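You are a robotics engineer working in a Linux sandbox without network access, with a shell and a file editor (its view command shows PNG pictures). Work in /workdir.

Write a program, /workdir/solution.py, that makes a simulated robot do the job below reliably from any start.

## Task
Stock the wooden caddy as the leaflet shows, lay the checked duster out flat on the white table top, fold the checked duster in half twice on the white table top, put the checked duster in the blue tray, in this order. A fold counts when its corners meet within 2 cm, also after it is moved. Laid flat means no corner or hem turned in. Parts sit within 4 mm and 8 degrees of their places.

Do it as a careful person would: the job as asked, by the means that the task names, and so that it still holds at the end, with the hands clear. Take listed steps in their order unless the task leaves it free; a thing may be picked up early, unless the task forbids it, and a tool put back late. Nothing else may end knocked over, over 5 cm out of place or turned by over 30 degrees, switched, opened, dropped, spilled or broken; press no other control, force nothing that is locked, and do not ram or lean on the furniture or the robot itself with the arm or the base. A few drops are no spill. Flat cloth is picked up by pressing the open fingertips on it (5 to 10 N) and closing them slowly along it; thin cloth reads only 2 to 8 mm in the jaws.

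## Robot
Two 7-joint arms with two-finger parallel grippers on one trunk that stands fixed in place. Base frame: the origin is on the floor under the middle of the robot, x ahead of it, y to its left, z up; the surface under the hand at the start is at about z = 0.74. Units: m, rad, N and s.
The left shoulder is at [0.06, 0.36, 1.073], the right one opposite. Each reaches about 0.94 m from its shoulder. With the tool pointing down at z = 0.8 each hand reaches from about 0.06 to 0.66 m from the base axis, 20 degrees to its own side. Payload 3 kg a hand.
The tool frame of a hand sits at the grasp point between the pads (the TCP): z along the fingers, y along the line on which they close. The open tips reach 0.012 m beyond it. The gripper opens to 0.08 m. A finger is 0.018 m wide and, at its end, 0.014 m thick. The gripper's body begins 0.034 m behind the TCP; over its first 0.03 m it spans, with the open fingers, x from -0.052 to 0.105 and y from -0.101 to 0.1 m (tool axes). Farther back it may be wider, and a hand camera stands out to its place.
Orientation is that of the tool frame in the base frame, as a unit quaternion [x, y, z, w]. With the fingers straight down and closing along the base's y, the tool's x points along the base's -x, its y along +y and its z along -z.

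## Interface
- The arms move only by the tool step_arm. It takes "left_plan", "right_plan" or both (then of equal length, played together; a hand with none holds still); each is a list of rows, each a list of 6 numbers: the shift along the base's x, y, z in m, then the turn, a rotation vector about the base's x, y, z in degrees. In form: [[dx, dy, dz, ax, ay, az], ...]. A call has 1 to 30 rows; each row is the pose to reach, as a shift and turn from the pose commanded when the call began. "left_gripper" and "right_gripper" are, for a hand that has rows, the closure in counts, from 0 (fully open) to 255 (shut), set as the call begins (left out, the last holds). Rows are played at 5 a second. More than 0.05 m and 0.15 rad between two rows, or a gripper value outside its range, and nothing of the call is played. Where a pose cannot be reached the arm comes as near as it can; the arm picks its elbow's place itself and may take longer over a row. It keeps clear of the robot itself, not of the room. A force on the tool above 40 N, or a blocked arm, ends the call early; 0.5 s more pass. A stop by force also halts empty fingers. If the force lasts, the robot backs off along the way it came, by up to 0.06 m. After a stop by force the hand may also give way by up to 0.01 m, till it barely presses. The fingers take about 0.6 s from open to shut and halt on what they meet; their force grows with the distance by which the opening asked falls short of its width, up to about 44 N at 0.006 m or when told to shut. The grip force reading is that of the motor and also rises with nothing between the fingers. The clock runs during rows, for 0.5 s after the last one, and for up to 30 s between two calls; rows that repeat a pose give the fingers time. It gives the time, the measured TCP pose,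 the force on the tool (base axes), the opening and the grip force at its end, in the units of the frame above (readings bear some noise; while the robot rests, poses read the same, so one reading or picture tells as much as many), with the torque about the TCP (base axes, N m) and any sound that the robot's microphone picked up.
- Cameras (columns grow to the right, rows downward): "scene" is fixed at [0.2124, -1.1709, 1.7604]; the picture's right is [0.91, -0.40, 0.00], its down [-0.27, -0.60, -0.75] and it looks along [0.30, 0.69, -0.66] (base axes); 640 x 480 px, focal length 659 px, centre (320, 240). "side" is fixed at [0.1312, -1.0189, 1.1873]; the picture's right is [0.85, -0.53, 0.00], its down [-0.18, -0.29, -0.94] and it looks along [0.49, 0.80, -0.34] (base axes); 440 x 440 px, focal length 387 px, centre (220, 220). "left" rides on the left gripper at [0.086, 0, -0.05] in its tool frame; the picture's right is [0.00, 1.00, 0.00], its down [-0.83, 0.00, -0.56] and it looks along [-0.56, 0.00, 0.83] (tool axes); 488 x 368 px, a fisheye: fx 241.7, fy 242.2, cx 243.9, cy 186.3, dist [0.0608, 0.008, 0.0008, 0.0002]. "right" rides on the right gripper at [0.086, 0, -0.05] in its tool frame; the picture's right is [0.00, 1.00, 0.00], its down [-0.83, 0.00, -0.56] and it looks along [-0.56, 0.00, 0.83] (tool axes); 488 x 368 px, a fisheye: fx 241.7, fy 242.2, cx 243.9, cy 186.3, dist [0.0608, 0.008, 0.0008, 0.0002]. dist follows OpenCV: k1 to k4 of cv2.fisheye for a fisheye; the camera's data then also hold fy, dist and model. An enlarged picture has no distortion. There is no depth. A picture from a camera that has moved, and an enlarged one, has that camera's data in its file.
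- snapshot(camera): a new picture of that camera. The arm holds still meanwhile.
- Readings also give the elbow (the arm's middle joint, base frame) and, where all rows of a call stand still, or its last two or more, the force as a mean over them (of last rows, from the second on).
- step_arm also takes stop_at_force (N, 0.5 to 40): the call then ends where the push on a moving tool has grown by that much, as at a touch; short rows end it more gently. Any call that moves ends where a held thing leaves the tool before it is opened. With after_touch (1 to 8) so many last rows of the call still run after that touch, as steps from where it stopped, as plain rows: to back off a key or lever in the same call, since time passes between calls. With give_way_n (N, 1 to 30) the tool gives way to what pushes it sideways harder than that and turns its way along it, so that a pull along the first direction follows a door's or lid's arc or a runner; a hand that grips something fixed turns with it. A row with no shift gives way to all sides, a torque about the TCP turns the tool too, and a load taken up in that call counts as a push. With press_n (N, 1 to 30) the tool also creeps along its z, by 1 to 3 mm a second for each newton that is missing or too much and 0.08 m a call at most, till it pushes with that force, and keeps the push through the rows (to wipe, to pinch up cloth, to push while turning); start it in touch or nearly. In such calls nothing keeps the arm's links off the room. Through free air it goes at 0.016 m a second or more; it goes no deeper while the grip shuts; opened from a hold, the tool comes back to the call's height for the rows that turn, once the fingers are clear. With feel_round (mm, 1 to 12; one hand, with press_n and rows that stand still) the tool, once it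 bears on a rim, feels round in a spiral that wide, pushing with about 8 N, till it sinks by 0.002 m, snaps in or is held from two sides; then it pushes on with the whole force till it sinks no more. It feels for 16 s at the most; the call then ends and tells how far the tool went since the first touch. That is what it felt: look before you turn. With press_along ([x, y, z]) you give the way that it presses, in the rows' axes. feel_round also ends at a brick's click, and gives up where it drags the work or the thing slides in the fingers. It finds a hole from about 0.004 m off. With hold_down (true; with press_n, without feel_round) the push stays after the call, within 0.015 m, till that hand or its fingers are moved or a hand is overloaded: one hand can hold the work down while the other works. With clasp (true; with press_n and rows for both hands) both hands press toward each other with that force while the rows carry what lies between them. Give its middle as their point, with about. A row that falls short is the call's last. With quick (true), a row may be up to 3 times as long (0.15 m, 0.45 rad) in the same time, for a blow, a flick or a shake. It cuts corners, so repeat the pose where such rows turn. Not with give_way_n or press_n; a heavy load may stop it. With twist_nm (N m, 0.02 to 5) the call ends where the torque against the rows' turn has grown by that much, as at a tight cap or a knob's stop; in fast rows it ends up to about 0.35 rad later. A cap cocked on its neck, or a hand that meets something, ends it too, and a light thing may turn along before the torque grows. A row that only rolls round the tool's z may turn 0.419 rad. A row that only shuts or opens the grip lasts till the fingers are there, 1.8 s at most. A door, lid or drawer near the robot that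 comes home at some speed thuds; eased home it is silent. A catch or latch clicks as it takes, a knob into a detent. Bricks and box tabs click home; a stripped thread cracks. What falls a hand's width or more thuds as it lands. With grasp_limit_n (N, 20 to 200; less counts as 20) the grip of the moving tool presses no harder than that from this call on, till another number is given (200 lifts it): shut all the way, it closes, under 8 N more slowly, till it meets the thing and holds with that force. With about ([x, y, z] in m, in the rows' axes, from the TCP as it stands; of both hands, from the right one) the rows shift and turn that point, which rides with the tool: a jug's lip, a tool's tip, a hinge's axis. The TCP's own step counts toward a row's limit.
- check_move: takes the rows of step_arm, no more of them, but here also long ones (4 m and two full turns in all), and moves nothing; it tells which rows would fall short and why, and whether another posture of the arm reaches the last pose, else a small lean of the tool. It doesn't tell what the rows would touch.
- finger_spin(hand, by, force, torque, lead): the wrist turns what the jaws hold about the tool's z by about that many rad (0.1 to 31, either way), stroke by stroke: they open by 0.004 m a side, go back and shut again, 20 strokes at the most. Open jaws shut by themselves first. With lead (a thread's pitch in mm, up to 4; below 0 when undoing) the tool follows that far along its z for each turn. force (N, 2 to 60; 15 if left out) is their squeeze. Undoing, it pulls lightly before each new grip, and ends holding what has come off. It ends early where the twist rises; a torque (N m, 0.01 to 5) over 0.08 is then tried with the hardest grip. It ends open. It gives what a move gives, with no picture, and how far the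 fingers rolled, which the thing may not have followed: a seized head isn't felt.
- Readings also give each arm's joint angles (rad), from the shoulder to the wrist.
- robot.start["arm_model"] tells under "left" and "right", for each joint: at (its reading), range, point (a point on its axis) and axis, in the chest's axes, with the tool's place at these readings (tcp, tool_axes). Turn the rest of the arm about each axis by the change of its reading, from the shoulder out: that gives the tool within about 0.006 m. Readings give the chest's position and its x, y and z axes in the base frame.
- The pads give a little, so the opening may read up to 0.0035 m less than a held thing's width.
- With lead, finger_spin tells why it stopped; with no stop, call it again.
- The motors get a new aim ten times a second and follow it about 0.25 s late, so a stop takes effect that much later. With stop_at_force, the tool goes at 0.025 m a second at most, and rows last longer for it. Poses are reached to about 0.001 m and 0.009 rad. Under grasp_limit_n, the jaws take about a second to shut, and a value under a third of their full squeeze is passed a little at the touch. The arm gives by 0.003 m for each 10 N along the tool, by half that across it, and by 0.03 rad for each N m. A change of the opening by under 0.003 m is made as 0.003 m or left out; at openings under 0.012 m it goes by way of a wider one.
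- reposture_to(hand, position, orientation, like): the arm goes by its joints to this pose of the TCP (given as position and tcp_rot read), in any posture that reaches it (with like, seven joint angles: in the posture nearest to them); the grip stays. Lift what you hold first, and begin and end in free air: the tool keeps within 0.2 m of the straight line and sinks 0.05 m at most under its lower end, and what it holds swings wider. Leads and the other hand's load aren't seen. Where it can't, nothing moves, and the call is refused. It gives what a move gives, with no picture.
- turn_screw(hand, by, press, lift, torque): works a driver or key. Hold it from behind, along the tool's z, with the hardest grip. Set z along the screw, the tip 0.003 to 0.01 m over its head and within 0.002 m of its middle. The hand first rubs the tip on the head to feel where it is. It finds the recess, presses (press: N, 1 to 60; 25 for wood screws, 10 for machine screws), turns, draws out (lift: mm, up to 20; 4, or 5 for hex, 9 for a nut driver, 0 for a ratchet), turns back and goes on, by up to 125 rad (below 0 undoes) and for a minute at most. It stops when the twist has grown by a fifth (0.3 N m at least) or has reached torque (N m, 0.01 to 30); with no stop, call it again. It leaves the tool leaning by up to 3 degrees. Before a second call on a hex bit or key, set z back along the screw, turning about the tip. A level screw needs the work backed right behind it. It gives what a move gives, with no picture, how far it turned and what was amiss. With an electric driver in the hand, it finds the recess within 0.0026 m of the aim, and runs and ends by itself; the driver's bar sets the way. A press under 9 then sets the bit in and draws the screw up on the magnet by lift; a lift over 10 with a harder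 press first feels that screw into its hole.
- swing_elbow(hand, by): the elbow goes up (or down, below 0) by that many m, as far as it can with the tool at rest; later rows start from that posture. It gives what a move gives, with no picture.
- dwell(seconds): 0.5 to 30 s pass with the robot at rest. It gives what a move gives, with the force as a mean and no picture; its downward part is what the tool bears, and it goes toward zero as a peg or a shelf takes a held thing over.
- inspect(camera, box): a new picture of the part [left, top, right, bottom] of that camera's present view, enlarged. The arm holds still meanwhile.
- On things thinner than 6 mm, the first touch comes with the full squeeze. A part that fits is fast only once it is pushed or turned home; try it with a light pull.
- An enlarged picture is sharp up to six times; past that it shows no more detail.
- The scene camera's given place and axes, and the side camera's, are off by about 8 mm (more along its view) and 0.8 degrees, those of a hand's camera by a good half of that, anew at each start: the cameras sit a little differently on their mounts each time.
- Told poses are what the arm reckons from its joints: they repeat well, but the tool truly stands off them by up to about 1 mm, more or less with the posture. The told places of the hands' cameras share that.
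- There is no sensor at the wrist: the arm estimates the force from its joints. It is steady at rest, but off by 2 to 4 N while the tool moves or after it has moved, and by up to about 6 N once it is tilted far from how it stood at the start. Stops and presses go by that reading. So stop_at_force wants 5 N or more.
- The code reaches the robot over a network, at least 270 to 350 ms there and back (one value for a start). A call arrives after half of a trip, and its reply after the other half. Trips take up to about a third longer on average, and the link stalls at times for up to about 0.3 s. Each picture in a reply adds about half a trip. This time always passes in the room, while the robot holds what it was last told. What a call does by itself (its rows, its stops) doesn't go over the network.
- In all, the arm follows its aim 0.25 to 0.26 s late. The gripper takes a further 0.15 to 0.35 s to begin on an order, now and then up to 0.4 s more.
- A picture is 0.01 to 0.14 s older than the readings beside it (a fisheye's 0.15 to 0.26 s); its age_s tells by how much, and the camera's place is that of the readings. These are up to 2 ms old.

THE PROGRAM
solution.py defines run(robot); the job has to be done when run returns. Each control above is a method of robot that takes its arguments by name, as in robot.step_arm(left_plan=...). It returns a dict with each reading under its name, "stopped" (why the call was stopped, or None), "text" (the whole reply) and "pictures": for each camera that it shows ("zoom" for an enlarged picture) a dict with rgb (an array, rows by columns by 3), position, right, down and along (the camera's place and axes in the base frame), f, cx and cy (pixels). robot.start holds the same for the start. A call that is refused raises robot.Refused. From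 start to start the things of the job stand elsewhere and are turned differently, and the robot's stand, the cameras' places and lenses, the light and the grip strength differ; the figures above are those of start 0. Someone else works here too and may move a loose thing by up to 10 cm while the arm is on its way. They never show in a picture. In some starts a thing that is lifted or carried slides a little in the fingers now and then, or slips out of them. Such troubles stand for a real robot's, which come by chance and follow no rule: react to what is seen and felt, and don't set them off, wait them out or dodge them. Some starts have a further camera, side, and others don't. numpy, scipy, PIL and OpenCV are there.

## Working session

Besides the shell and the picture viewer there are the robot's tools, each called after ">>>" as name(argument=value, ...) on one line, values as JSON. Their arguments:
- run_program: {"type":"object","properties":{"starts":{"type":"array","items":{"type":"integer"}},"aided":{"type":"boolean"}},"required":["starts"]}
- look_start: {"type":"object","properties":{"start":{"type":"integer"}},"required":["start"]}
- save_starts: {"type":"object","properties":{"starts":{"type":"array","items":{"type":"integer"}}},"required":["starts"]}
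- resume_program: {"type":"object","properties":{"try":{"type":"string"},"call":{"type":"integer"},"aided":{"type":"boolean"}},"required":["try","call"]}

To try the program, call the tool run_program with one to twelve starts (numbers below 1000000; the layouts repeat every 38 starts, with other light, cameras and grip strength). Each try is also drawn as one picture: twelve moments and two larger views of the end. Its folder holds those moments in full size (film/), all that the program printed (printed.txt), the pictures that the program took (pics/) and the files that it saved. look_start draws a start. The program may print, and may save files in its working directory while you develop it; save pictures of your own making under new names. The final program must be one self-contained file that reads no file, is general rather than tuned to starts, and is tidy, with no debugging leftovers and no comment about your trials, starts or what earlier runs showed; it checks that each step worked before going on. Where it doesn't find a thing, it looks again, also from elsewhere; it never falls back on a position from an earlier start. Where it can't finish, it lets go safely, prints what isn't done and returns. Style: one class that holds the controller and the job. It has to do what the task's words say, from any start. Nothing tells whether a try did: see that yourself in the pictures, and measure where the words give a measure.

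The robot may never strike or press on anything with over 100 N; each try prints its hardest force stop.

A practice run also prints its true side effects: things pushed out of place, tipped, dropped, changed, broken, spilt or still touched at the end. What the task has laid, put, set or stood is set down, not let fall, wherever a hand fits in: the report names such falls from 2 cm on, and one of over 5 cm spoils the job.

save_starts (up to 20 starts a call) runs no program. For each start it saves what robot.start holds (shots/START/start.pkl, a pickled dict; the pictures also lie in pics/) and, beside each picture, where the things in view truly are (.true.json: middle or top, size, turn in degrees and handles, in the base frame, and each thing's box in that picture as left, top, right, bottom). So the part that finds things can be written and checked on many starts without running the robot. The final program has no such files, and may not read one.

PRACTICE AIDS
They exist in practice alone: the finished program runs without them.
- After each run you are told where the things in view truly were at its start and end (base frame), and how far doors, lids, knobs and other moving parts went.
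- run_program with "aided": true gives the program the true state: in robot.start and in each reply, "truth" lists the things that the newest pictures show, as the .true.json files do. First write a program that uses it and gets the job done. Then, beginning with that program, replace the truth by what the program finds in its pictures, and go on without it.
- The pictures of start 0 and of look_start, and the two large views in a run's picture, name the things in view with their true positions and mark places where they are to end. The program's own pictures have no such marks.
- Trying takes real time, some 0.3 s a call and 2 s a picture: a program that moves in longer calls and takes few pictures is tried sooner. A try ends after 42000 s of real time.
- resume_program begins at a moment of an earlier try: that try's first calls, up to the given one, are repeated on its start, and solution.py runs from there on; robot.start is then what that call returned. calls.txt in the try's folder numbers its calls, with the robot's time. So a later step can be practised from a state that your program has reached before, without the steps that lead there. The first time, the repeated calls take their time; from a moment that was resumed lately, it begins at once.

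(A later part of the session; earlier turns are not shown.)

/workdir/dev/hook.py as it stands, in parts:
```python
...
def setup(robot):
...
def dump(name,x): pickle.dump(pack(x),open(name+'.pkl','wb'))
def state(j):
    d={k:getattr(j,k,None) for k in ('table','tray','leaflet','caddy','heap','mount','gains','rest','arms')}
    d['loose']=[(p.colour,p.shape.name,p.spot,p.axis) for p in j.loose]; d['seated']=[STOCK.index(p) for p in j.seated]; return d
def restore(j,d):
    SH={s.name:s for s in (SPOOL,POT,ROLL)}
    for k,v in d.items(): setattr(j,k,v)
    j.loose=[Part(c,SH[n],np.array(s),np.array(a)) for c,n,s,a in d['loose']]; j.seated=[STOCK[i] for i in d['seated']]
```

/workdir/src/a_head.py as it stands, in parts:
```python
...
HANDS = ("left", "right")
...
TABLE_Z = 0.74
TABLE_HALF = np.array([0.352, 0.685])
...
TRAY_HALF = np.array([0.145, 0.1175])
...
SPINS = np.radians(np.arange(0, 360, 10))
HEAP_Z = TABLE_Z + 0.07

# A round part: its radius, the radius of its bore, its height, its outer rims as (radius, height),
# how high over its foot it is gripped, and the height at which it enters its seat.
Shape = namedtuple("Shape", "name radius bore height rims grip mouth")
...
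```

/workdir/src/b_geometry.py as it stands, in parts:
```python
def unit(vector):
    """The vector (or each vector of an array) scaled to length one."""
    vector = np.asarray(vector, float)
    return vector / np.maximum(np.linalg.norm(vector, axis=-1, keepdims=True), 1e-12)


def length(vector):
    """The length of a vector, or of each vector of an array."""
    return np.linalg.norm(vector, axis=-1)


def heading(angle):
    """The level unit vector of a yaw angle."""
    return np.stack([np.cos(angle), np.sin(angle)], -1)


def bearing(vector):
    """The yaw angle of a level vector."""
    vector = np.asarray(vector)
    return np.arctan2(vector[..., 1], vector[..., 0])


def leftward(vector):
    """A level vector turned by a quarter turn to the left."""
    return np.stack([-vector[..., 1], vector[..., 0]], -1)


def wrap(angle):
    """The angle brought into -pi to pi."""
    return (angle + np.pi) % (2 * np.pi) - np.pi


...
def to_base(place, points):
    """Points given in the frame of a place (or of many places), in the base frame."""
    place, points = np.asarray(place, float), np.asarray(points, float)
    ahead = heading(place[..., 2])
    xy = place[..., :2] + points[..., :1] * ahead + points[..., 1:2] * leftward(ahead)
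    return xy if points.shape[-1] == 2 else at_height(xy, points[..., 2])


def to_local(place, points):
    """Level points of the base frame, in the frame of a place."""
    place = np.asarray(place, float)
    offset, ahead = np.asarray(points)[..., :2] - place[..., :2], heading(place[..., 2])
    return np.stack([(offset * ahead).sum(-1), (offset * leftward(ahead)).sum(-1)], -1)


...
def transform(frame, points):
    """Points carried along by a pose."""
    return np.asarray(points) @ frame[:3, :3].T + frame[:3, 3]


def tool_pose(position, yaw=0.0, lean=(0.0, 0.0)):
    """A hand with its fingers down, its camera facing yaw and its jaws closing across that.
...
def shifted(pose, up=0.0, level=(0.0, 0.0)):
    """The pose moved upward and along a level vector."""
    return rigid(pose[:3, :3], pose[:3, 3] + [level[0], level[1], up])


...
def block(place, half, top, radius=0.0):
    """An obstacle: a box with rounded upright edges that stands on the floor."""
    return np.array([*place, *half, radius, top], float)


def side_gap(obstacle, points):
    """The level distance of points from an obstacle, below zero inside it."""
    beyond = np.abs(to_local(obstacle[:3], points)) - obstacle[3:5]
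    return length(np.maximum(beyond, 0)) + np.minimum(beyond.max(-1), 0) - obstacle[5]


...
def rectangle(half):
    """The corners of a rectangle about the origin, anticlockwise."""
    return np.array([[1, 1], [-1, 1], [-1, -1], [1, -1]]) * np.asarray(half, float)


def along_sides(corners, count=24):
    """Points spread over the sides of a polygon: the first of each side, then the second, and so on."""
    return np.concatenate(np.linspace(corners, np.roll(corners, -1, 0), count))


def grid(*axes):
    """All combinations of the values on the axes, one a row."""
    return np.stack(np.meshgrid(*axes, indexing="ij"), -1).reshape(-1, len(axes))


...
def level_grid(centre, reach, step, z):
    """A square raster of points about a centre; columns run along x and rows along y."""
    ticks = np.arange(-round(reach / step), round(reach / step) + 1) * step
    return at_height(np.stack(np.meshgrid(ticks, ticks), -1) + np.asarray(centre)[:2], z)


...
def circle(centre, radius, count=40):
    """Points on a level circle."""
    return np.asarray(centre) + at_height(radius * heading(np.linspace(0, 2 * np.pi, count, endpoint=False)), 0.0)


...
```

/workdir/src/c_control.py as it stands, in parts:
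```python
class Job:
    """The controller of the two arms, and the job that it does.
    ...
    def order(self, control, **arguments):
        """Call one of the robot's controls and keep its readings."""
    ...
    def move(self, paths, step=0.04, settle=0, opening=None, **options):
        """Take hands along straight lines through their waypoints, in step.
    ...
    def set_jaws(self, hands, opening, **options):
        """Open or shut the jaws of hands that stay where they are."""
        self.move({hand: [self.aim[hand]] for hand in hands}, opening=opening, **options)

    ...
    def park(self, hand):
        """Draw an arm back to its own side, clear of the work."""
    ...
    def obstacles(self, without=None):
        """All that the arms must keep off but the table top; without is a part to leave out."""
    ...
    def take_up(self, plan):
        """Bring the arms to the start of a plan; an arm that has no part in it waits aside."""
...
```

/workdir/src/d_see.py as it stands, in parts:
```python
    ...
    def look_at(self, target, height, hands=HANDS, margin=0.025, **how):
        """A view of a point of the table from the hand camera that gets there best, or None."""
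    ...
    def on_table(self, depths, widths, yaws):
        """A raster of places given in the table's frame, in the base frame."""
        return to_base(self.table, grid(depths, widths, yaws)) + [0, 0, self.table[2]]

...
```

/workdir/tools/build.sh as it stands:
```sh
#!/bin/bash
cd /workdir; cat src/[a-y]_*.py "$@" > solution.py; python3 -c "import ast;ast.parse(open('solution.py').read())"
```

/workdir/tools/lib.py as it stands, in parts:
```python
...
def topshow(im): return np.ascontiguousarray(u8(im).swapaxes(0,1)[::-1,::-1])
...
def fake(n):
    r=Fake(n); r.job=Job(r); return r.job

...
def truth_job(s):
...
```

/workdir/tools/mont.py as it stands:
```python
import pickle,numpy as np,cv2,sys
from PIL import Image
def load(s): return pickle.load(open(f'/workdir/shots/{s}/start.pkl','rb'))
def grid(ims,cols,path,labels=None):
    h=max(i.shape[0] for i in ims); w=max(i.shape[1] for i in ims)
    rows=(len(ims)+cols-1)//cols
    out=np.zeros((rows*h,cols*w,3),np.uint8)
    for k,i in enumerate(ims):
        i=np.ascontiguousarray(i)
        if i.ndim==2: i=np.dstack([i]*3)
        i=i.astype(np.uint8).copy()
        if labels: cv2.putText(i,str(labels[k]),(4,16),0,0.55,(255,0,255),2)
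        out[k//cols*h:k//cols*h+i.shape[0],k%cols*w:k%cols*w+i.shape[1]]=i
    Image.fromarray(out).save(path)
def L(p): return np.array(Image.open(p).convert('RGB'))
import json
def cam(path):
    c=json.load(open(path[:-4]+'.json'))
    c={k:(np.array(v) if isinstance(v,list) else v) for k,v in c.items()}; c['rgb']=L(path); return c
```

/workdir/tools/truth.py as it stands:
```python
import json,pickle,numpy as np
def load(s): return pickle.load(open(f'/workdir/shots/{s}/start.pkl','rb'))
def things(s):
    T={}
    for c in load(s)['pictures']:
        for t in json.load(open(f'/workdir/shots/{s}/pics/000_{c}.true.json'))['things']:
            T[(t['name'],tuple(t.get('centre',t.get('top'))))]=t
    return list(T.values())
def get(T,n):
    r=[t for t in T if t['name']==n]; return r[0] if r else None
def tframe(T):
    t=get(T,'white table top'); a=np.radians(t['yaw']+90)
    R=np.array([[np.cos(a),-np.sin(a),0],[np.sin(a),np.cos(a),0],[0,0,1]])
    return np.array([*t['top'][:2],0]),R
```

View /workdir/view/a.png

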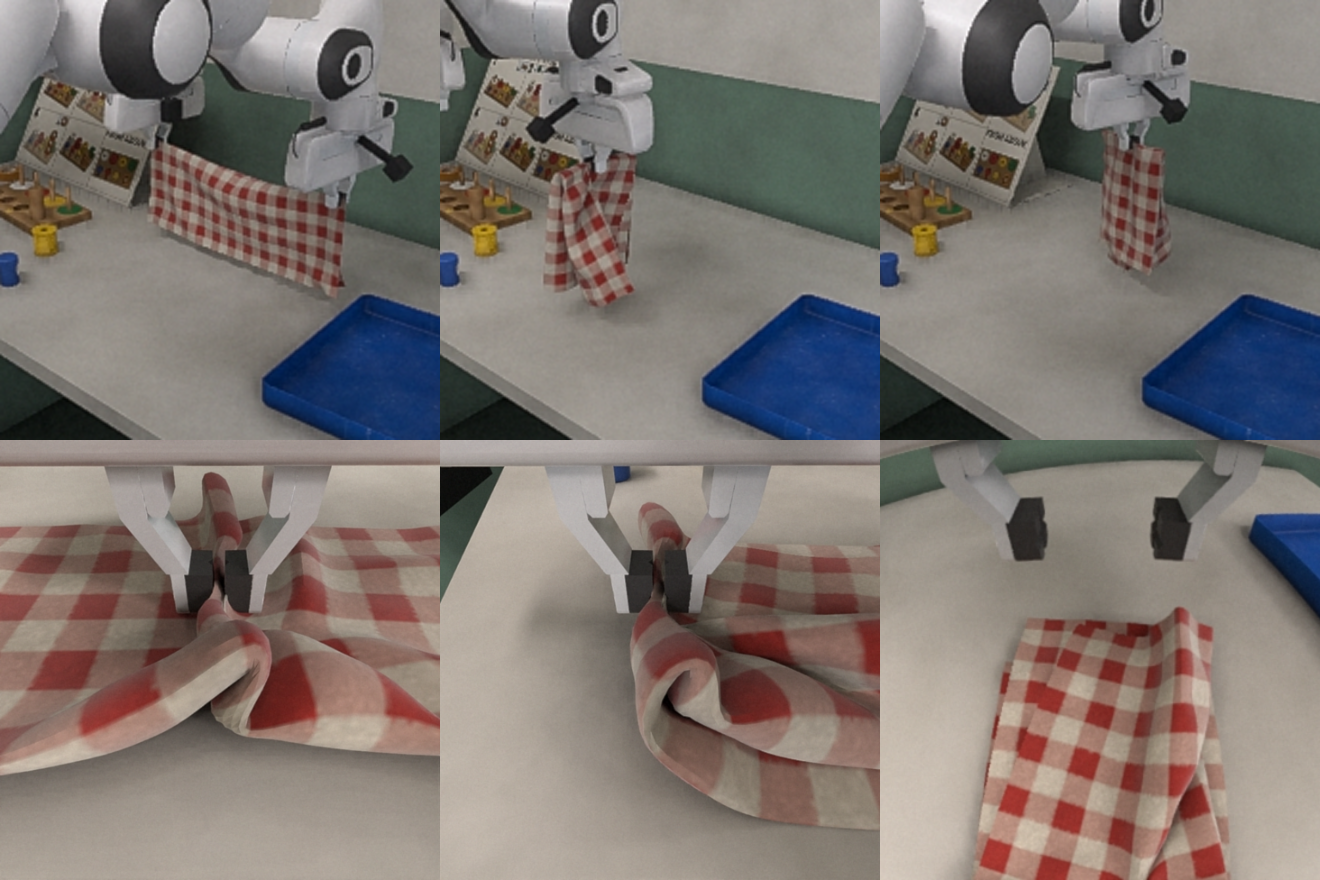

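```bash
cd /workdir; cat > /tmp/w1.py <<'E'
exec(open('/workdir/tools/lib.py').read())
import os
J={}
for s in range(38):
    j=truth_job(s); j.loose=[]; J[s]=state(j)
pickle.dump(J,open('/tmp/layouts.pkl','wb'))
E
time python3 /tmp/w1.py; cat > /tmp/w2.py <<'E'
exec(open('/workdir/tools/lib.py').read())
J=pickle.load(open('/tmp/layouts.pkl','rb')); j=fake(0); ims=[]
for s in range(38):
    restore(j,J[s]); c0=j.caddy.copy(); out=[]
    ax=leftward(heading(c0[2])); ax*=np.sign(ax[1])
    for sh in (0,0.045,0.1,0.2):
        j.caddy=c0+[*(ax*sh),0]
        R=level_grid((0.7,0),0.9,0.005,0)[...,:2]
        room=np.min([(TABLE_HALF-np.abs(to_local(j.table,R))).min(-1),side_gap(block(j.tray,TRAY_HALF,1),R),*[side_gap(o,R) for o in j.obstacles()]],0)
        P=grid(np.arange(0.4,0.9,0.01),np.arange(-0.4,0.5,0.015),np.radians(np.arange(0,180,7.5)))
        pts=to_base(P[:,None],along_sides(rectangle((0.155,0.2075)),9))
        m=ndimage.map_coordinates(room,((pts-R[0,0])/0.005)[...,::-1].transpose(2,0,1),order=1).min(1)
        C=to_base(P[:,None],rectangle((0.13,0.1825)))
        dl,dr=[length(C-j.arms[h]['points'][0,:2]) for h in HANDS]
        pair=np.minimum(np.maximum(dl,np.roll(dr,1,1)),np.maximum(dr,np.roll(dl,1,1)))
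        need=np.minimum(np.maximum(pair[:,0],pair[:,2]),np.maximum(pair[:,1],pair[:,3]))
        out.append([int(1000*np.where(need<r,m,-1).max()) for r in (0.79,0.86)])
        if sh==0:
            b=np.where(need<0.83,m,-1).argmax(); im=np.dstack([np.uint8(room>0)*200]*3)
            cv2.polylines(im,[np.int32((to_base(P[b],rectangle((0.155,0.2075)))-R[0,0])/0.005)],True,(255,0,0),2)
            for h in HANDS: cv2.circle(im,tuple(np.int32((j.arms[h]['points'][0,:2]-R[0,0])/0.005).tolist()),158,(0,0,255),1)
            ims.append(cv2.resize(topshow(im)[70:300,20:340],None,fx=0.6,fy=0.6,interpolation=cv2.INTER_AREA))
    print(s,out,end='\n' if s%2 else '   |   ')
montage(ims,7,'/workdir/view/a.png',[str(s) for s in range(38)])
E
python3 /tmp/w2.py
```

```text
0 [[54, 73], [42, 74], [60, 69], [102, 102]]   |   1 [[43, 65], [69, 69], [92, 92], [92, 92]]
2 [[35, 52], [35, 75], [35, 85], [35, 85]]   |   3 [[20, 35], [37, 39], [59, 63], [80, 104]]
4 [[54, 54], [57, 57], [59, 59], [59, 59]]   |   5 [[54, 66], [62, 66], [80, 80], [81, 81]]
6 [[31, 57], [52, 57], [75, 78], [93, 93]]   |   7 [[47, 71], [45, 71], [67, 71], [77, 77]]
8 [[46, 84], [46, 85], [46, 85], [46, 85]]   |   9 [[55, 59], [77, 77], [99, 99], [105, 105]]
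10 [[37, 58], [39, 62], [46, 76], [63, 76]]   |   11 [[42, 72], [53, 85], [61, 94], [65, 94]]
12 [[4, 41], [9, 43], [23, 49], [72, 72]]   |   13 [[53, 61], [74, 74], [75, 75], [75, 75]]
14 [[78, 96], [80, 96], [80, 96], [80, 96]]   |   15 [[-12, 28], [2, 37], [29, 37], [63, 77]]
16 [[64, 73], [75, 75], [81, 81], [82, 82]]   |   17 [[19, 56], [23, 62], [47, 62], [82, 82]]
18 [[64, 65], [62, 65], [63, 81], [75, 81]]   |   19 [[24, 62], [18, 53], [43, 62], [78, 90]]
20 [[38, 49], [44, 48], [45, 51], [83, 83]]   |   21 [[18, 39], [26, 36], [49, 49], [60, 60]]
22 [[51, 52], [72, 75], [90, 98], [90, 98]]   |   23 [[63, 68], [63, 71], [80, 80], [98, 98]]
24 [[37, 41], [43, 43], [61, 61], [88, 88]]   |   25 [[44, 60], [64, 67], [89, 94], [96, 96]]
26 [[17, 38], [24, 38], [45, 45], [46, 70]]   |   27 [[35, 39], [35, 40], [35, 64], [35, 64]]
28 [[-9, 23], [12, 21], [38, 38], [68, 84]]   |   29 [[42, 42], [39, 42], [55, 66], [60, 71]]
30 [[40, 48], [38, 57], [49, 60], [71, 71]]   |   31 [[52, 53], [52, 53], [65, 65], [69, 69]]
32 [[25, 35], [47, 47], [67, 67], [71, 71]]   |   33 [[-24, 13], [-24, 5], [-1, 15], [52, 52]]
34 [[82, 93], [96, 99], [96, 99], [96, 99]]   |   35 [[21, 51], [37, 57], [63, 64], [83, 104]]
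36 [[60, 75], [60, 80], [61, 80], [63, 80]]   |   37 [[-8, 32], [7, 33], [31, 35], [82, 82]]
real	0m15.932s
user	0m14.730s
sys	0m1.410s
```

View /workdir/view/a.png

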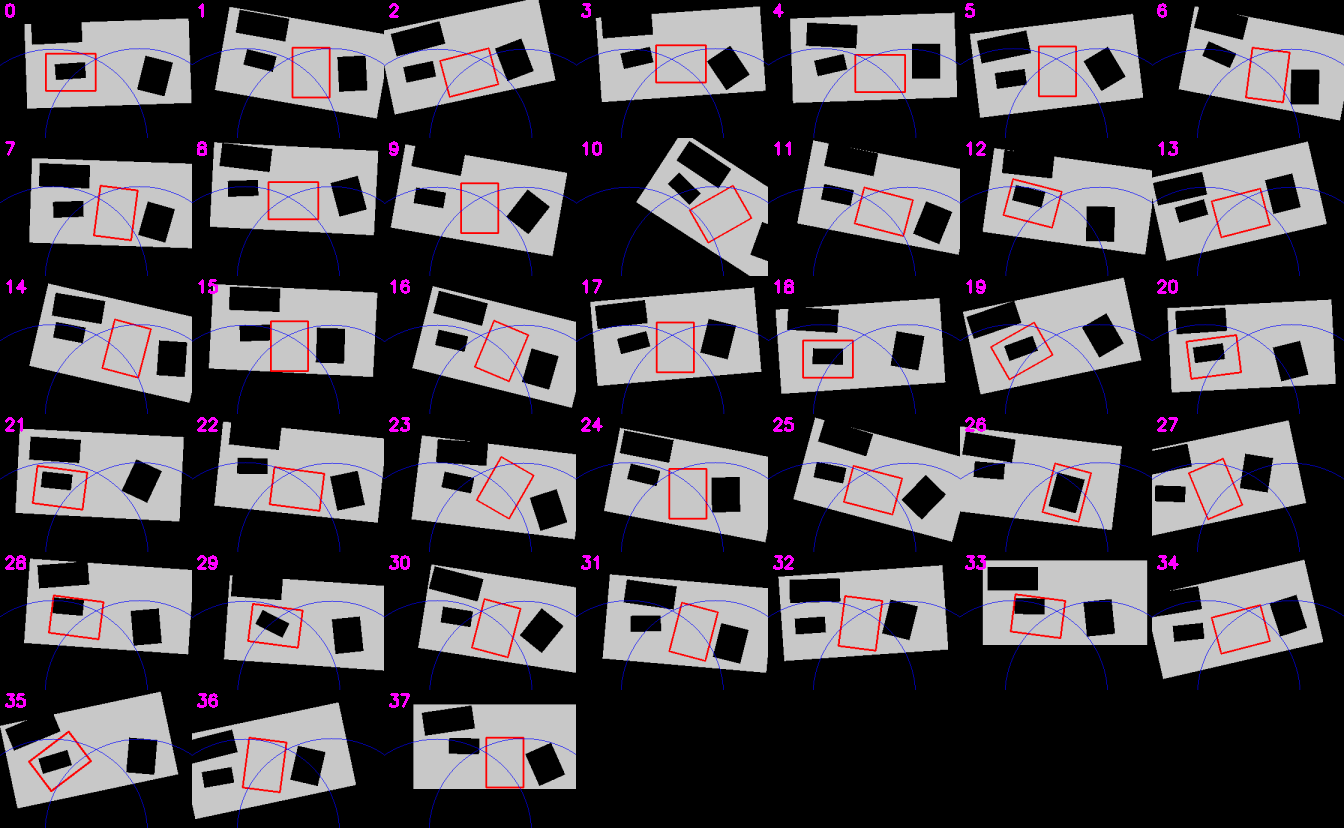

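```bash
cd /workdir; cat > /tmp/w2.py <<'E'
exec(open('/workdir/tools/lib.py').read())
J=pickle.load(open('/tmp/layouts.pkl','rb')); j=fake(0); ims=[]; A=[]
R=level_grid((0.7,0),0.9,0.005,0)[...,:2]
P=grid(np.arange(0.4,0.9,0.01),np.arange(-0.5,0.5,0.0125),np.radians(np.arange(0,180,7.5)))
C=to_base(P[:,None],rectangle((0.13,0.1825)))
dl,dr=[length(C-j.arms[h]['points'][0,:2]) for h in HANDS]
pair=np.minimum(np.maximum(dl,np.roll(dr,1,1)),np.maximum(dr,np.roll(dl,1,1)))
need=np.minimum(np.maximum(pair[:,0],pair[:,2]),np.maximum(pair[:,1],pair[:,3])); P=P[need<0.86]; need=need[need<0.86]
pts=to_base(P[:,None],np.vstack([along_sides(rectangle((0.155,0.2075)),9),grid([-.08,0,.08],[-.1,0,.1])]))
for s in range(38):
    restore(j,J[s]); c0=j.caddy.copy(); t0=j.tray.copy(); out=[]
    ax=leftward(heading(j.table[2]))
    tm=TABLE_HALF[1]+to_local(j.table,to_base(t0,rectangle(TRAY_HALF)))[:,1].min()-0.005
    for sh,ts in ((0,0),(0.04,0.04),(0.2,0),(0,tm),(0.04,tm)):
        j.caddy=c0+[*(ax*sh),0]; j.tray=t0-[*(ax*ts),0]
        room=np.min([(TABLE_HALF-np.abs(to_local(j.table,R))).min(-1),side_gap(block(j.tray,TRAY_HALF,1),R),*[side_gap(o,R) for o in j.obstacles()]],0)
        m=ndimage.map_coordinates(room,((pts-R[0,0])/0.005)[...,::-1].transpose(2,0,1),order=1).min(1)
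        out.append([int(1000*np.where(need<r,m,-1).max()) for r in (0.79,0.86)])
    A.append(out); print(s,*['%d/%d'%tuple(o) for o in out],'%.2f'%tm,end='\n' if s%2 else '   |   ')
A=np.array(A); print(np.percentile(A,[10,25,50],0).reshape(3,-1))
E
python3 /tmp/w2.py
```

```text
0 25/55 47/75 102/102 73/102 93/102 0.14   |   1 48/67 82/86 93/93 78/116 83/116 0.11
2 36/56 38/82 36/86 48/91 48/91 0.16   |   3 17/36 53/55 80/105 66/75 72/91 0.12
4 55/55 63/63 59/59 64/85 64/85 0.12   |   5 53/64 78/84 81/81 88/114 88/114 0.12
6 31/58 67/73 93/93 81/123 81/123 0.19   |   7 32/73 59/87 78/78 90/123 90/123 0.16
8 46/84 46/89 46/85 46/96 46/96 0.07   |   9 55/62 92/92 105/105 96/96 105/105 0.09
10 49/73 49/84 60/76 49/90 49/90 0.10   |   11 43/72 53/96 65/94 46/96 53/97 0.11
12 5/23 14/52 71/71 81/126 94/126 0.27   |   13 54/62 77/77 75/75 103/127 104/127 0.18
14 80/96 84/113 80/96 89/129 89/129 0.08   |   15 -14/28 20/37 63/80 52/94 61/96 0.24
16 64/73 86/92 82/82 121/140 121/140 0.21   |   17 18/56 43/76 82/82 84/88 97/104 0.17
18 43/43 79/82 78/84 89/110 89/130 0.14   |   19 -2/41 33/59 82/90 47/61 65/68 0.11
20 38/40 53/63 81/81 97/126 97/126 0.22   |   21 13/36 41/50 60/60 67/73 67/73 0.16
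22 53/53 77/92 90/98 72/103 77/106 0.12   |   23 64/67 77/87 98/98 90/99 90/100 0.07
24 36/41 52/52 88/88 112/134 112/134 0.25   |   25 46/60 83/84 95/95 95/118 95/118 0.15
26 7/39 40/59 47/70 114/138 114/138 0.27   |   27 36/39 36/65 36/66 70/92 70/92 0.19
28 -7/17 26/29 67/83 36/91 45/103 0.22   |   29 23/23 62/62 69/72 84/122 90/131 0.21
30 18/52 39/72 73/73 78/126 81/126 0.20   |   31 52/52 70/71 69/69 96/120 96/120 0.17
32 26/35 62/62 69/71 79/88 79/88 0.22   |   33 -27/-3 -8/5 50/50 19/69 32/82 0.26
34 82/93 104/104 93/100 122/124 122/124 0.10   |   35 18/52 57/58 83/105 65/71 82/88 0.11
36 60/75 69/95 63/80 110/112 110/112 0.19   |   37 -7/35 26/53 80/80 20/53 36/53 0.10
[[ -3.5   26.5   26.    51.4   49.1   68.1   46.    72.4   47.4   84.1 ]
 [ 18.    39.    40.25  59.    63.5   73.5   64.25  90.25  65.5   91.25]
 [ 36.    54.    55.    74.    78.    82.    80.   102.5   85.5  105.5 ]]
```

```bash
cd /workdir; cat dev/e5.py dev/e6.py dev/e7.py dev/e8.py dev/e9.py | cut -c1-220; python3 - <<'E'
import json,glob
f=sorted(glob.glob('/workdir/shots/0/pics/*scene.true.json'))[0]
d=json.load(open(f)); d=d if isinstance(d,list) else d.get('things',d)
for t in d:
    if any(k in t['name'] for k in ('tray','duster','leaflet')): print(t)
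E
```

```text
def run(robot):
    s=Dev(robot)
    d=s.thing('checked duster')
    c=np.array(d['centre']); C=np.array(d['own_corners'])
    k=0
    u=(C[k]-c)[:2]; u/=np.linalg.norm(u)
    p=C[k,:2]-0.022*u
    yaw=wrap(np.degrees(np.arctan2(u[1],u[0])),-70)
    y=c[1]+0.02; x0=c[0]-0.02
    s.move(right=((p[0],p[1],0.88),ori(yaw)),left=((0.45,0.36,1.05),ori()))
    s.pinch('right',p,yaw)
    s.move(right=[((p[0],p[1],0.9),None),reach('right',(x0,y+0.08,1.25),0)],hold=2)
    C=s.duster(); H=s.pos('right')[2]-C[:,2].min()
    s.move(right=[reach('right',(x0,y+0.08,0.74+H),0),reach('right',(x0,y-0.05,0.74+H-0.12),0),reach('right',(x0,y-0.25,0.74+0.2),0)],step=0.035)
    C=s.duster(); D=C[(k+2)%4]; u=(D-s.pos('right'))[:2]; u/=np.linalg.norm(u); p=D[:2]-0.022*u
    yaw=wrap(np.degrees(np.arctan2(u[1],u[0])),-150)
    s.move(left=reach('left',(p[0],p[1],0.92),yaw)); s.snap('left')
    s.pinch('left',p,yaw)
    def pair(x,z,half,yl=-90,yr=90): return reach('left',(x,y+half,z),yl),reach('right',(x,y-half,z),yr)
    def both(*ps,**kw): s.move(left=[p[0] for p in ps],right=[p[1] for p in ps],**kw)
    s.move(left=((p[0],p[1],0.9),None))
    both(pair(x0+0.08,1.05,0.19),pair(x0+0.08,1.05,0.205),hold=2)
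    C=s.duster(); s.snap('side'); s.snap('left')
    both(pair(x0+0.08,0.97,0.205),pair(x0-0.02,0.87,0.205),pair(x0-0.12,0.80,0.205),step=0.03)
    C=s.duster(); s.snap('side'); s.snap('left')
    both(pair(x0-0.12,0.765,0.20)); s.still(['left'],1,100)
    s.move(left=[((x0-0.12,y+0.22,0.85),None),reach('left',(x0+0.02,y+0.12,1.0),-60)])
    C=s.duster(); s.snap('left')
    print('end')
def run(robot):
    quiet(); s=Dev(robot); s.take(robot.dwell(seconds=0.5))
    C=s.duster(); D=C[3]; u=np.array([0.97,0.15]); p=D[:2]-0.022*u
    s.pinch('left',p,9)
    y=0.0; x0=0.6
    def pair(x,z,half,yl=0,yr=0): return reach('left',(x,y+half,z),yl),reach('right',(x,y-half,z),yr)
    def both(*ps,**kw): s.move(left=[p[0] for p in ps],right=[p[1] for p in ps],**kw)
    s.move(left=((p[0],p[1],0.88),None),right=(s.pos('right')+[0,0.02,0.12],None))
    both(pair(0.72,1.15,0.15,-30,60),pair(0.78,1.15,0.165,-30,60),hold=2)
    C=s.duster(); s.snap('side')
    both(pair(0.78,1.07,0.165,-30,60),pair(0.62,0.89,0.165,-30,60),pair(0.47,0.82,0.165,-30,60),step=0.03)
    C=s.duster(); s.snap('side'); s.snap('left')
    s.move(left=((0.45,y+0.165,0.81),None),right=((0.45,y-0.165,0.77),None)); s.still(HANDS,1,100)
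    s.move(left=[((0.43,y+0.19,0.9),None),((0.5,0.3,1.05),ori())],right=[((0.43,y-0.19,0.9),None),((0.66,y-0.0,1.05),ori())])
    C=s.duster(); s.snap('right')
def run(robot):
    quiet(); s=Dev(robot); s.take(robot.dwell(seconds=0.5))
    C=s.duster()
    s.still(['left'],1,255,tag='empty'); s.still(['left'],1,0)
    for inset,op,press,dyaw in ((0.035,50,7,0),(0.045,60,7,0),(0.035,40,7,90),(0.035,30,7,0)):
        C=s.duster(); D=C[3]
        a=(C[0]-D)[:2]; b=(C[2]-D)[:2]; u=-(a/np.linalg.norm(a)+b/np.linalg.norm(b)); u/=np.linalg.norm(u)
        p=D[:2]-inset*u; yaw=wrap(np.degrees(np.arctan2(u[1],u[0]))+dyaw,-130)
        print('TRY',inset,op,press,dyaw)
        R=ori(yaw); g=int(255*(1-op/80))
        s.move(left=[((p[0],p[1],0.82),R),((p[0],p[1],0.757),R)],grip={'left':g},tag='down')
        s.still(['left'],4,press_n=press,tag='press'); s.zoom('left',[84,48,404,368])
        s.still(['left'],1,255,press_n=press,tag='shut'); s.zoom('left',[84,48,404,368])
        s.move(left=((p[0]-0.01*u[0],p[1]-0.01*u[1],0.80),None)); s.zoom('left',[84,48,404,368]); s.duster()
        s.move(left=((p[0],p[1],0.758),None)); s.still(['left'],1,g)
        s.move(left=((p[0],p[1],0.82),None)); s.zoom('left',[84,48,404,368])
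    s.duster()
def bis(C,k):
    D=C[k]; a=(C[k-1]-D)[:2]; b=(C[(k+1)%4]-D)[:2]; u=-(a/np.linalg.norm(a)+b/np.linalg.norm(b)); return u/np.linalg.norm(u)
def pinch2(s,P,op=48,press=7):
    g=int(255*(1-op/80)); H=list(P)
    s.move(**{h:[((P[h][0][0],P[h][0][1],0.83),P[h][1]),((P[h][0][0],P[h][0][1],0.757),P[h][1])] for h in H},grip={h:g for h in H},tag='down')
    s.still(H,3,press_n=press,tag='press'); s.still(H,1,255,press_n=press,tag='shut')
def run(robot):
    quiet(); s=Dev(robot); s.take(robot.dwell(seconds=0.5))
    C=s.duster(); u=bis(C,3); p=C[3,:2]-0.035*u
    pinch2(s,{'left':(p,ori(9))})
    y=0.02
    def pair(x,z,half,yl=0,yr=0): return reach('left',(x,y+half,z),yl),reach('right',(x,y-half,z),yr)
    def both(*ps,**kw): s.move(left=[p[0] for p in ps],right=[p[1] for p in ps],**kw)
    s.move(left=((p[0],p[1],0.88),None),right=(s.pos('right')+[0,0.02,0.12],None))
    both(pair(0.72,1.15,0.15,70,60),pair(0.76,1.15,0.168,110,60),hold=2)
    C=s.duster(); s.snap('side')
    both(pair(0.76,1.05,0.168,110,60),pair(0.60,0.88,0.168,110,60),pair(0.47,0.79,0.168,110,60),pair(0.44,0.76,0.168,110,60),step=0.03)
    C=s.duster(); s.snap('side')
    s.still(HANDS,1,60)
    s.move(left=[((0.43,y+0.19,0.9),None),((0.5,0.3,1.05),ori())],right=[((0.43,y-0.19,0.9),None),((0.55,y,1.05),ori())])
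    C=s.duster(); s.snap('right')
def run(robot):
    quiet(); s=Dev(robot); s.take(robot.dwell(seconds=0.5))
    C=s.duster(); K={'left':2,'right':1}
    e=(C[2]-C[1])[:2]; e/=np.linalg.norm(e); n=np.array([e[1],-e[0]]); a=np.degrees(np.arctan2(n[1],n[0]))
    s.move(right=((0.65,-0.15,1.0),None))
    P={'left':(C[2,:2]-0.025*(n+e),ori(a+45)),'right':(C[1,:2]-0.025*(n-e),ori(a-45))}
    pinch2(s,P)
    def at(d,z,k=0): return {h:((*(P[h][0]+d*n-0.05*e+k*e*(1 if h=='left' else -1)),z),P[h][1]) for h in P}
    def both(*ps,**kw): s.move(left=[p['left'] for p in ps],right=[p['right'] for p in ps],**kw)
    both(at(-0.05,0.95),at(-0.2,1.12),hold=2); C=s.duster(); s.snap('side')
    both(at(-0.2,1.05),at(-0.05,0.88),at(0.06,0.79),at(0.11,0.76),step=0.03)
    C=s.duster(); s.snap('side')
    s.still(HANDS,1,60)
    both(at(0.11,0.9))
    s.move(left=[((0.5,0.35,1.05),ori())],right=[((0.62,0,1.05),ori())])
    C=s.duster(); s.snap('right')
{'name': 'checked duster', 'centre': [0.627, -0.164, 0.765], 'corners': [[0.72, -0.239, 0.741], [0.549, -0.064, 0.743], [0.524, -0.099, 0.748], [0.636, -0.257, 0.745]], 'top_z': 0.811, 'own_corners': [[0.549, -0.064, 0.743], [0.617, -0.151, 0.741], [0.72, -0.239, 0.741], [0.623, -0.098, 0.775]], 'lies_open': 0.17, 'box': [257, 226, 362, 283]}
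{'name': 'tray', 'top': [0.619, -0.489, 0.744], 'size': [0.229, 0.284], 'yaw': -104.0}
{'name': 'blue tray', 'centre': [0.619, -0.489, 0.757], 'size': [0.235, 0.29, 0.035], 'yaw': -104.0, 'tilt': 0, 'foot_top_z': [0.74, 0.775], 'box': [291, 299, 468, 427]}
{'name': 'caddy leaflet', 'centre': [0.916, 0.292, 0.873], 'size': [0.42, 0.193, 0.265], 'yaw': -89.0, 'tilt': 0, 'foot_top_z': [0.74, 1.005], 'box': [280, 31, 406, 177]}
```

```bash
cd /workdir; cat > src/h_cloth.py <<'E'
    # ------------------------------------------------------------ handling cloth

    def free_room(self, points):
        """How far points of the table lie from its edge and from the things on it."""
        raster = level_grid(self.table, 0.85, 0.005, TABLE_Z)[..., :2]
        things = [block(self.tray, TRAY_HALF, TABLE_Z), *self.obstacles()]
        room = np.min([(TABLE_HALF - np.abs(to_local(self.table, raster))).min(-1),
                       *(side_gap(thing, raster) for thing in things)], 0)
        return ndimage.map_coordinates(room, np.moveaxis((points - raster[0, 0]) / 0.005, -1, 0)[::-1], order=1, cval=-1)

    def strain(self, spots):
        """How far beyond easy reach rows of one or two spots lie, for the hands that suit them best."""
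        beyond = [np.maximum(np.abs(length(spots[..., :2] - self.arms[hand]["points"][0, :2]) - 0.53) - 0.17, 0)
                  for hand in HANDS]
        if spots.shape[-2] == 1:
            return np.minimum(*beyond)[..., 0]
        return np.hypot(beyond[0], beyond[1][..., ::-1]).min(-1)

    def reaching(self, hand, position, yaw, lean):
        """A tool pose that leans toward yaw by lean, tilted outward as far as the arm needs to reach it."""
        shoulder = self.arms[hand]["points"][0]
        for tilt in np.arange(0.0, 0.9, 0.06):
            pose = tool_pose(position, yaw, lean * heading(yaw) + tilt * unit(position[:2] - shoulder[:2]))
            hub, fingers = transform(pose, [0, 0, -0.207]) - shoulder, pose[:3, 2]
            if length(hub - 0.088 * unit(hub - fingers * (hub @ fingers))) < 0.695:
                break
        return pose

    def plan_pinches(self, hands, tracks, opening):
        """Plan for hands to come down on the first place of their tracks, follow them and rise from the last.

        A track's rows are x, y, yaw and z; the jaws close across the yaw.
        """
        choices = {}
        for hand, track in zip(hands, tracks):
            choices[hand] = []
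            for flip, lean in grid([0.0, np.pi], [0.0, 0.2, -0.2, 0.4, -0.4, 0.6]):
                path = [tool_pose(track[0, [0, 1, 3]], track[0, 2] + flip, lean * heading(track[0, 2] + flip))]
                path += [self.reaching(hand, row[[0, 1, 3]], row[2] + flip, lean) for row in track[1:]]
                choices[hand].append((2 * abs(lean), [shifted(path[0], HOVER), *path, shifted(path[-1], HOVER)]))
        return self.plan(choices, opening, 0.005)

    def pinch(self, plan, opening, press, least):
        """Pinch up cloth where a plan comes down. Tells whether each hand holds at least that thickness."""
        self.take_up(plan)
        self.move({hand: way["path"][:2] for hand, way in plan.items()}, 0.02, opening=opening)
        self.move({hand: [self.aim[hand]] for hand in plan}, settle=2, press_n=press, press_along=[0, 0, -1])
        self.set_jaws(plan, 0.0, press_n=press, press_along=[0, 0, -1], grasp_limit_n=200)
        return min(map(self.opening, plan)) >= least

    def let_go(self, hands, opening):
        """Open the jaws and rise from the cloth."""
        self.set_jaws(hands, opening)
        self.move({hand: [shifted(self.aim[hand], HOVER)] for hand in hands}, 0.025)

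    @staticmethod
    def lay_track(hold, end, hang, drag, floor=TABLE_Z, clear=0.015):
        """Rows of x, y, yaw and z along which cloth is lifted at hold till it hangs, and drawn out flat to end."""
        top, travel = floor + PINCH_Z + hang + clear, hang + drag
        lifted, start = to_base(hold, [-0.25 * hang, 0.0, hold[2]]), to_base(end, [-travel, 0.0, end[2]])
        slope = [(0.0, hang - 0.015), (0.58 * hang, 0.68 * hang), (0.9 * hang + 0.35 * drag, 0.3 * hang), (travel, 0.008)]
        return np.array([[*hold, TABLE_Z + PINCH_Z + 0.004], *([*place, top] for place in np.linspace(lifted, start, 5)),
                         *([*to_base(start, [ahead, 0.0, end[2]]), floor + PINCH_Z + up] for ahead, up in slope)])

    def plan_lay(self, holds, pinches, hang, width, drag, next_spots, opening):
        """Plan to lift cloth and draw it out flat where there is most room.

        holds are the places to choose from for the lift: each faces the way the cloth is to be drawn, and
        pinches (rows of x, y, yaw) are given in its frame. So are next_spots, which are to end in easy reach.
        """
        ends = self.on_table(np.arange(-0.33, 0.25, 0.02), np.arange(-0.6, 0.6, 0.02), np.radians(np.arange(0, 360, 10)))
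        ends = ends[self.strain(to_base(ends[:, None], pinches)) < 0.17]
        lying, swept = (self.free_room(to_base(ends[:, None], grid(np.linspace(-back, 0.03, 7), np.linspace(-0.5, 0.5, 7) * width))).min(1)
                        for back in (hang, hang + drag))
        cost = 2 * np.exp(-lying / 0.025) + np.exp(-swept / 0.03) + 100 * self.strain(to_base(ends[:, None], next_spots)) ** 2
        options = []
        for hold, hands in itertools.product(holds, itertools.permutations(HANDS, len(pinches))):
            def tracks(rows):
                return [np.c_[to_base(rows[:, :3], pinch[:2]), rows[:, 2] + pinch[2], rows[:, 3]] for pinch in pinches]
            start = self.plan_pinches(hands, tracks(self.lay_track(hold, hold, hang, drag)[:1]), opening)
            if start is None:
                continue
            facing = bearing(pinches[hands.index("left"), :2]) - np.pi / 2 if len(hands) == 2 else -hold[2]
            turn = wrap(ends[:, 2] + facing) - wrap(hold[2] + facing)
            total = cost + 0.15 * np.abs(turn) + sum(way["cost"] for way in start.values())
            total += (len(hands) - 1) * 2 * np.maximum(np.abs(wrap(ends[:, 2] + facing)) - 1.0, 0) ** 2
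            for hand, pinch in zip(hands, pinches):
                for back, easy in ((0.0, 0.74), (hang + drag, 0.8 - 0.3 * hang)):
                    reach = length(to_base(ends, pinch[:2] - [back, 0]) - self.arms[hand]["points"][0, :2])
                    total += 40 * np.maximum(reach - easy, 0.38 - reach).clip(0) ** 2
            for _ in range(6):
                best = total.argmin()
                options.append((total[best], hands, hold, np.array([*ends[best, :2], hold[2] + turn[best]])))
                total[length(ends[:, :2] - ends[best, :2]) + 0.15 * np.abs(turn - turn[best]) < 0.07] = np.inf
        for price, hands, hold, end in sorted(options, key=lambda option: option[0]):
            plan = self.plan_pinches(hands, tracks(self.lay_track(hold, end, hang, drag)), opening)
            print("  lay", round(price, 2), hands, hold, end, plan and [way["index"] for way in plan.values()])
            if plan is not None:
                return plan, end
        raise RuntimeError("the hands cannot get at the duster")

    def draw_out(self, plan, opening):
        """Lift the pinched cloth, lay it down as planned and let go."""
        self.move({hand: way["path"][2:7] for hand, way in plan.items()}, 0.03, settle=2)
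        self.note_hang()
        self.move({hand: way["path"][7:-1] for hand, way in plan.items()}, 0.02)
        self.let_go(plan, opening)

E
python3 - <<'E'
p='/workdir/src/a_head.py'; s=open(p).read()
s=s.replace("HEAP_Z = TABLE_Z + 0.07\n","HEAP_Z = TABLE_Z + 0.07\nPINCH_Z = 0.014\nHOVER = 0.08\n"); open(p,'w').write(s)
E
cat >> dev/hook.py <<'E'
def resume(robot):
    import base64
    st=robot.start
    if 'left_position' not in st: st=dict(st,**robot.dwell(seconds=0.5))
    S=pickle.loads(base64.b64decode(STATES)); key=min(S,key=lambda k:np.abs(np.r_[st['left_position'],st['right_position']]-k).sum())
    Job.arm_model=lambda s,h:S[key]['arms'][h]
    class R:
        start=st
        def __getattr__(s,k): return getattr(robot,k)
    job=setup(R()); restore(job,S[key]); return job
def duster(job,cam='scene'):
    job.order('snapshot',camera=cam); d=job.truth['checked duster']; print('   duster',d['own_corners'],d['top_z'],d['lies_open']); return np.array(d['own_corners'])
def spread(C): return length(C[:,None]-C).max()
E
cat > tools/states.py <<'E'
# usage: states.py item...   item = truth:34 | runs/xxx   -> dev/states.py
import re,base64
exec(open('/workdir/tools/lib.py').read())
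S={}
for a in sys.argv[1:]:
    if a.startswith('truth:'): S[(0,)*6]=state(truth_job(int(a[6:])))
    else:
        a,_,n=a.partition('@'); log=open(a+'/log.txt').read()
        if n: log=log[:log.find('\n#%d '%(int(n)+1))]
        key=sum((eval((re.findall(' %s n\\d+ p(\\[.*?\\])'%h,log) or ['[0,0,0]'])[-1]) for h in 'lr'),[])
        S[tuple(key)]=pickle.load(open(a+'/state.pkl','rb'))
open('/workdir/dev/states.py','w').write('STATES=%r\n'%base64.b64encode(pickle.dumps(S)))
E
python3 tools/states.py truth:34
cat > dev/c1.py <<'E'
def fold(job,C,inset,op,press,nxt):
    a,b=(C[0]+C[1])/2,(C[2]+C[3])/2; w=length(a-b); hang=(length(C[0]-C[1])+length(C[2]-C[3]))/4
    holds=[np.array([*(a+b)/2,bearing(a-b)+s*np.pi/2]) for s in (1,-1)]
    P=np.array([[0,w/2-inset,np.pi/2],[0,inset-w/2,np.pi/2]])
    plan,end=job.plan_lay(holds,P,hang,w,0.08,np.array(nxt(hang,w)),op)
    print('pinch',job.pinch(plan,op,press,0.0015))
    for h in plan: job.order('inspect',camera=h,box=[84,48,404,368])
    job.draw_out(plan,0.04)
    job.look_at(to_base(end,[-hang/2,0]),0.3); D=duster(job)
    return end,hang,w,D
def run(robot):
    job=resume(robot); job.note_hang=lambda:job.order('snapshot',camera='side')
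    try:
        for h in HANDS: job.park(h)
        C=duster(job)[:,:2]
        if length(C[0]-C[1])<length(C[1]-C[2]): C=np.roll(C,1,0)
        end,hang,w,D=fold(job,C,0.015,0.048,7,lambda h,w:[[-0.02,0],[0.02-h,0]])
        L=to_local(end,D); l,r=D[L[:,1]>0,:2].mean(0),D[L[:,1]<0,:2].mean(0); n=-leftward(unit(l-r))*(hang-0.003)
        end,hang,w,D=fold(job,np.array([l,r,r+n,l+n]),0.02,0.052,10,lambda h,w:[[-0.03,0]])
        print('spread',spread(D),'END',end,hang,w)
    except Exception: traceback.print_exc(file=sys.stdout)
    dump('state',state(job))
E
tools/build.sh dev/hook.py dev/states.py dev/c1.py
cat > /tmp/w3.py <<'E'
exec(open('/workdir/tools/lib.py').read())
j=truth_job(34); C=to_base([0.62,0,0.2],rectangle((0.155,0.2075))); C=np.roll(C,1,0)
a,b=(C[0]+C[1])/2,(C[2]+C[3])/2; w=length(a-b); hang=0.2075; inset=0.015
holds=[np.array([*(a+b)/2,bearing(a-b)+s*np.pi/2]) for s in (1,-1)]
P=np.array([[0,w/2-inset,np.pi/2],[0,inset-w/2,np.pi/2]])
t=time.time(); plan,end=j.plan_lay(holds,P,hang,w,0.08,np.array([[-0.02,0],[0.02-hang,0]]),0.048); print(time.time()-t)
holds=[to_base(end,[-hang/2,0,end[2]+s*np.pi/2]) for s in (1,-1)]; w,hang=hang,w/2; inset=0.02
P=np.array([[0,w/2-inset,np.pi/2],[0,inset-w/2,np.pi/2]])
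t=time.time(); plan,end=j.plan_lay(holds,P,hang,w,0.08,np.array([[-0.02,0]]),0.048); print(time.time()-t)
E
python3 /tmp/w3.py
```

```text
  lay 0.68 ('left', 'right') [ 0.62    0.     -1.3708] [ 0.6783 -0.0461 -0.9948] [np.int64(0), np.int64(0)]
1.5098795890808105
  lay 0.71 ('left', 'right') [0.6218 0.0409 0.576 ] [0.6993 0.0408 0.4014] [np.int64(7), np.int64(0)]
1.499915361404419
```

>>> resume_program(try="014_start34", call=71, aided=true)

```text
start 34: the program ran to its end; ended at 219 s after 38 calls; force stops 0; side effects: none; picture: runs/024_start34/film.png
truly, at the start (base frame, m): wooden caddy middle [0.583, 0.498, 0.78], turned -84.0 degrees; white sleeving spool middle [0.422, 0.678, 0.762], turned 2.0 degrees; red sleeving spool middle [0.338, 0.407, 0.762], turned 130.0 degrees; yellow sleeving spool middle [0.523, 0.293, 0.762], turned 134.0 degrees; green sleeving spool middle [0.435, 0.422, 0.762], turned 30.0 degrees; blue terminal pot middle [0.426, 0.219, 0.764], turned 130.0 degrees; red terminal pot middle [0.356, 0.329, 0.764], turned -94.0 degrees; yellow terminal pot middle [0.347, 0.612, 0.764], turned -7.0 degrees; amber tape roll middle [0.303, 0.492, 0.749], turned 161.0 degrees; amber tape roll middle [0.389, 0.544, 0.749], turned -90.0 degrees; amber tape roll middle [0.62, 0.704, 0.749], turned -160.0 degrees; checked duster middle [0.631, 0.011, 0.766], its own corners [[0.51, 0.058, 0.741], [0.594, 0.01, 0.741], [0.739, -0.057, 0.741], [0.566, -0.049, 0.743]], 21% lying open; white table top top [0.691, 0.121, 0.74], turned -77.0 degrees; tray top [0.722, -0.334, 0.744], turned -72.0 degrees
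truly, at the end (base frame, m): wooden caddy middle [0.583, 0.498, 0.78], turned -84.0 degrees; white sleeving spool middle [0.422, 0.678, 0.762], turned 2.0 degrees; red sleeving spool middle [0.338, 0.407, 0.762], turned 130.0 degrees; yellow sleeving spool middle [0.523, 0.293, 0.762], turned 134.0 degrees; green sleeving spool middle [0.435, 0.422, 0.762], turned 30.0 degrees; blue terminal pot middle [0.424, 0.219, 0.764], turned 130.0 degrees; red terminal pot middle [0.356, 0.329, 0.764], turned -94.0 degrees; yellow terminal pot middle [0.347, 0.612, 0.764], turned -7.0 degrees; amber tape roll middle [0.303, 0.492, 0.749], turned 161.0 degrees; amber tape roll middle [0.389, 0.544, 0.749], turned -90.0 degrees; amber tape roll middle [0.62, 0.704, 0.749], turned -160.0 degrees; checked duster middle [0.63, 0.019, 0.745], its own corners [[0.516, 0.073, 0.744], [0.52, 0.07, 0.742], [0.53, 0.088, 0.741], [0.518, 0.075, 0.747]], 26% lying open; white table top top [0.691, 0.121, 0.74], turned -77.0 degrees; tray top [0.722, -0.339, 0.744], turned -73.0 degrees; blue tray middle [0.722, -0.339, 0.757], turned -73.0 degrees
```

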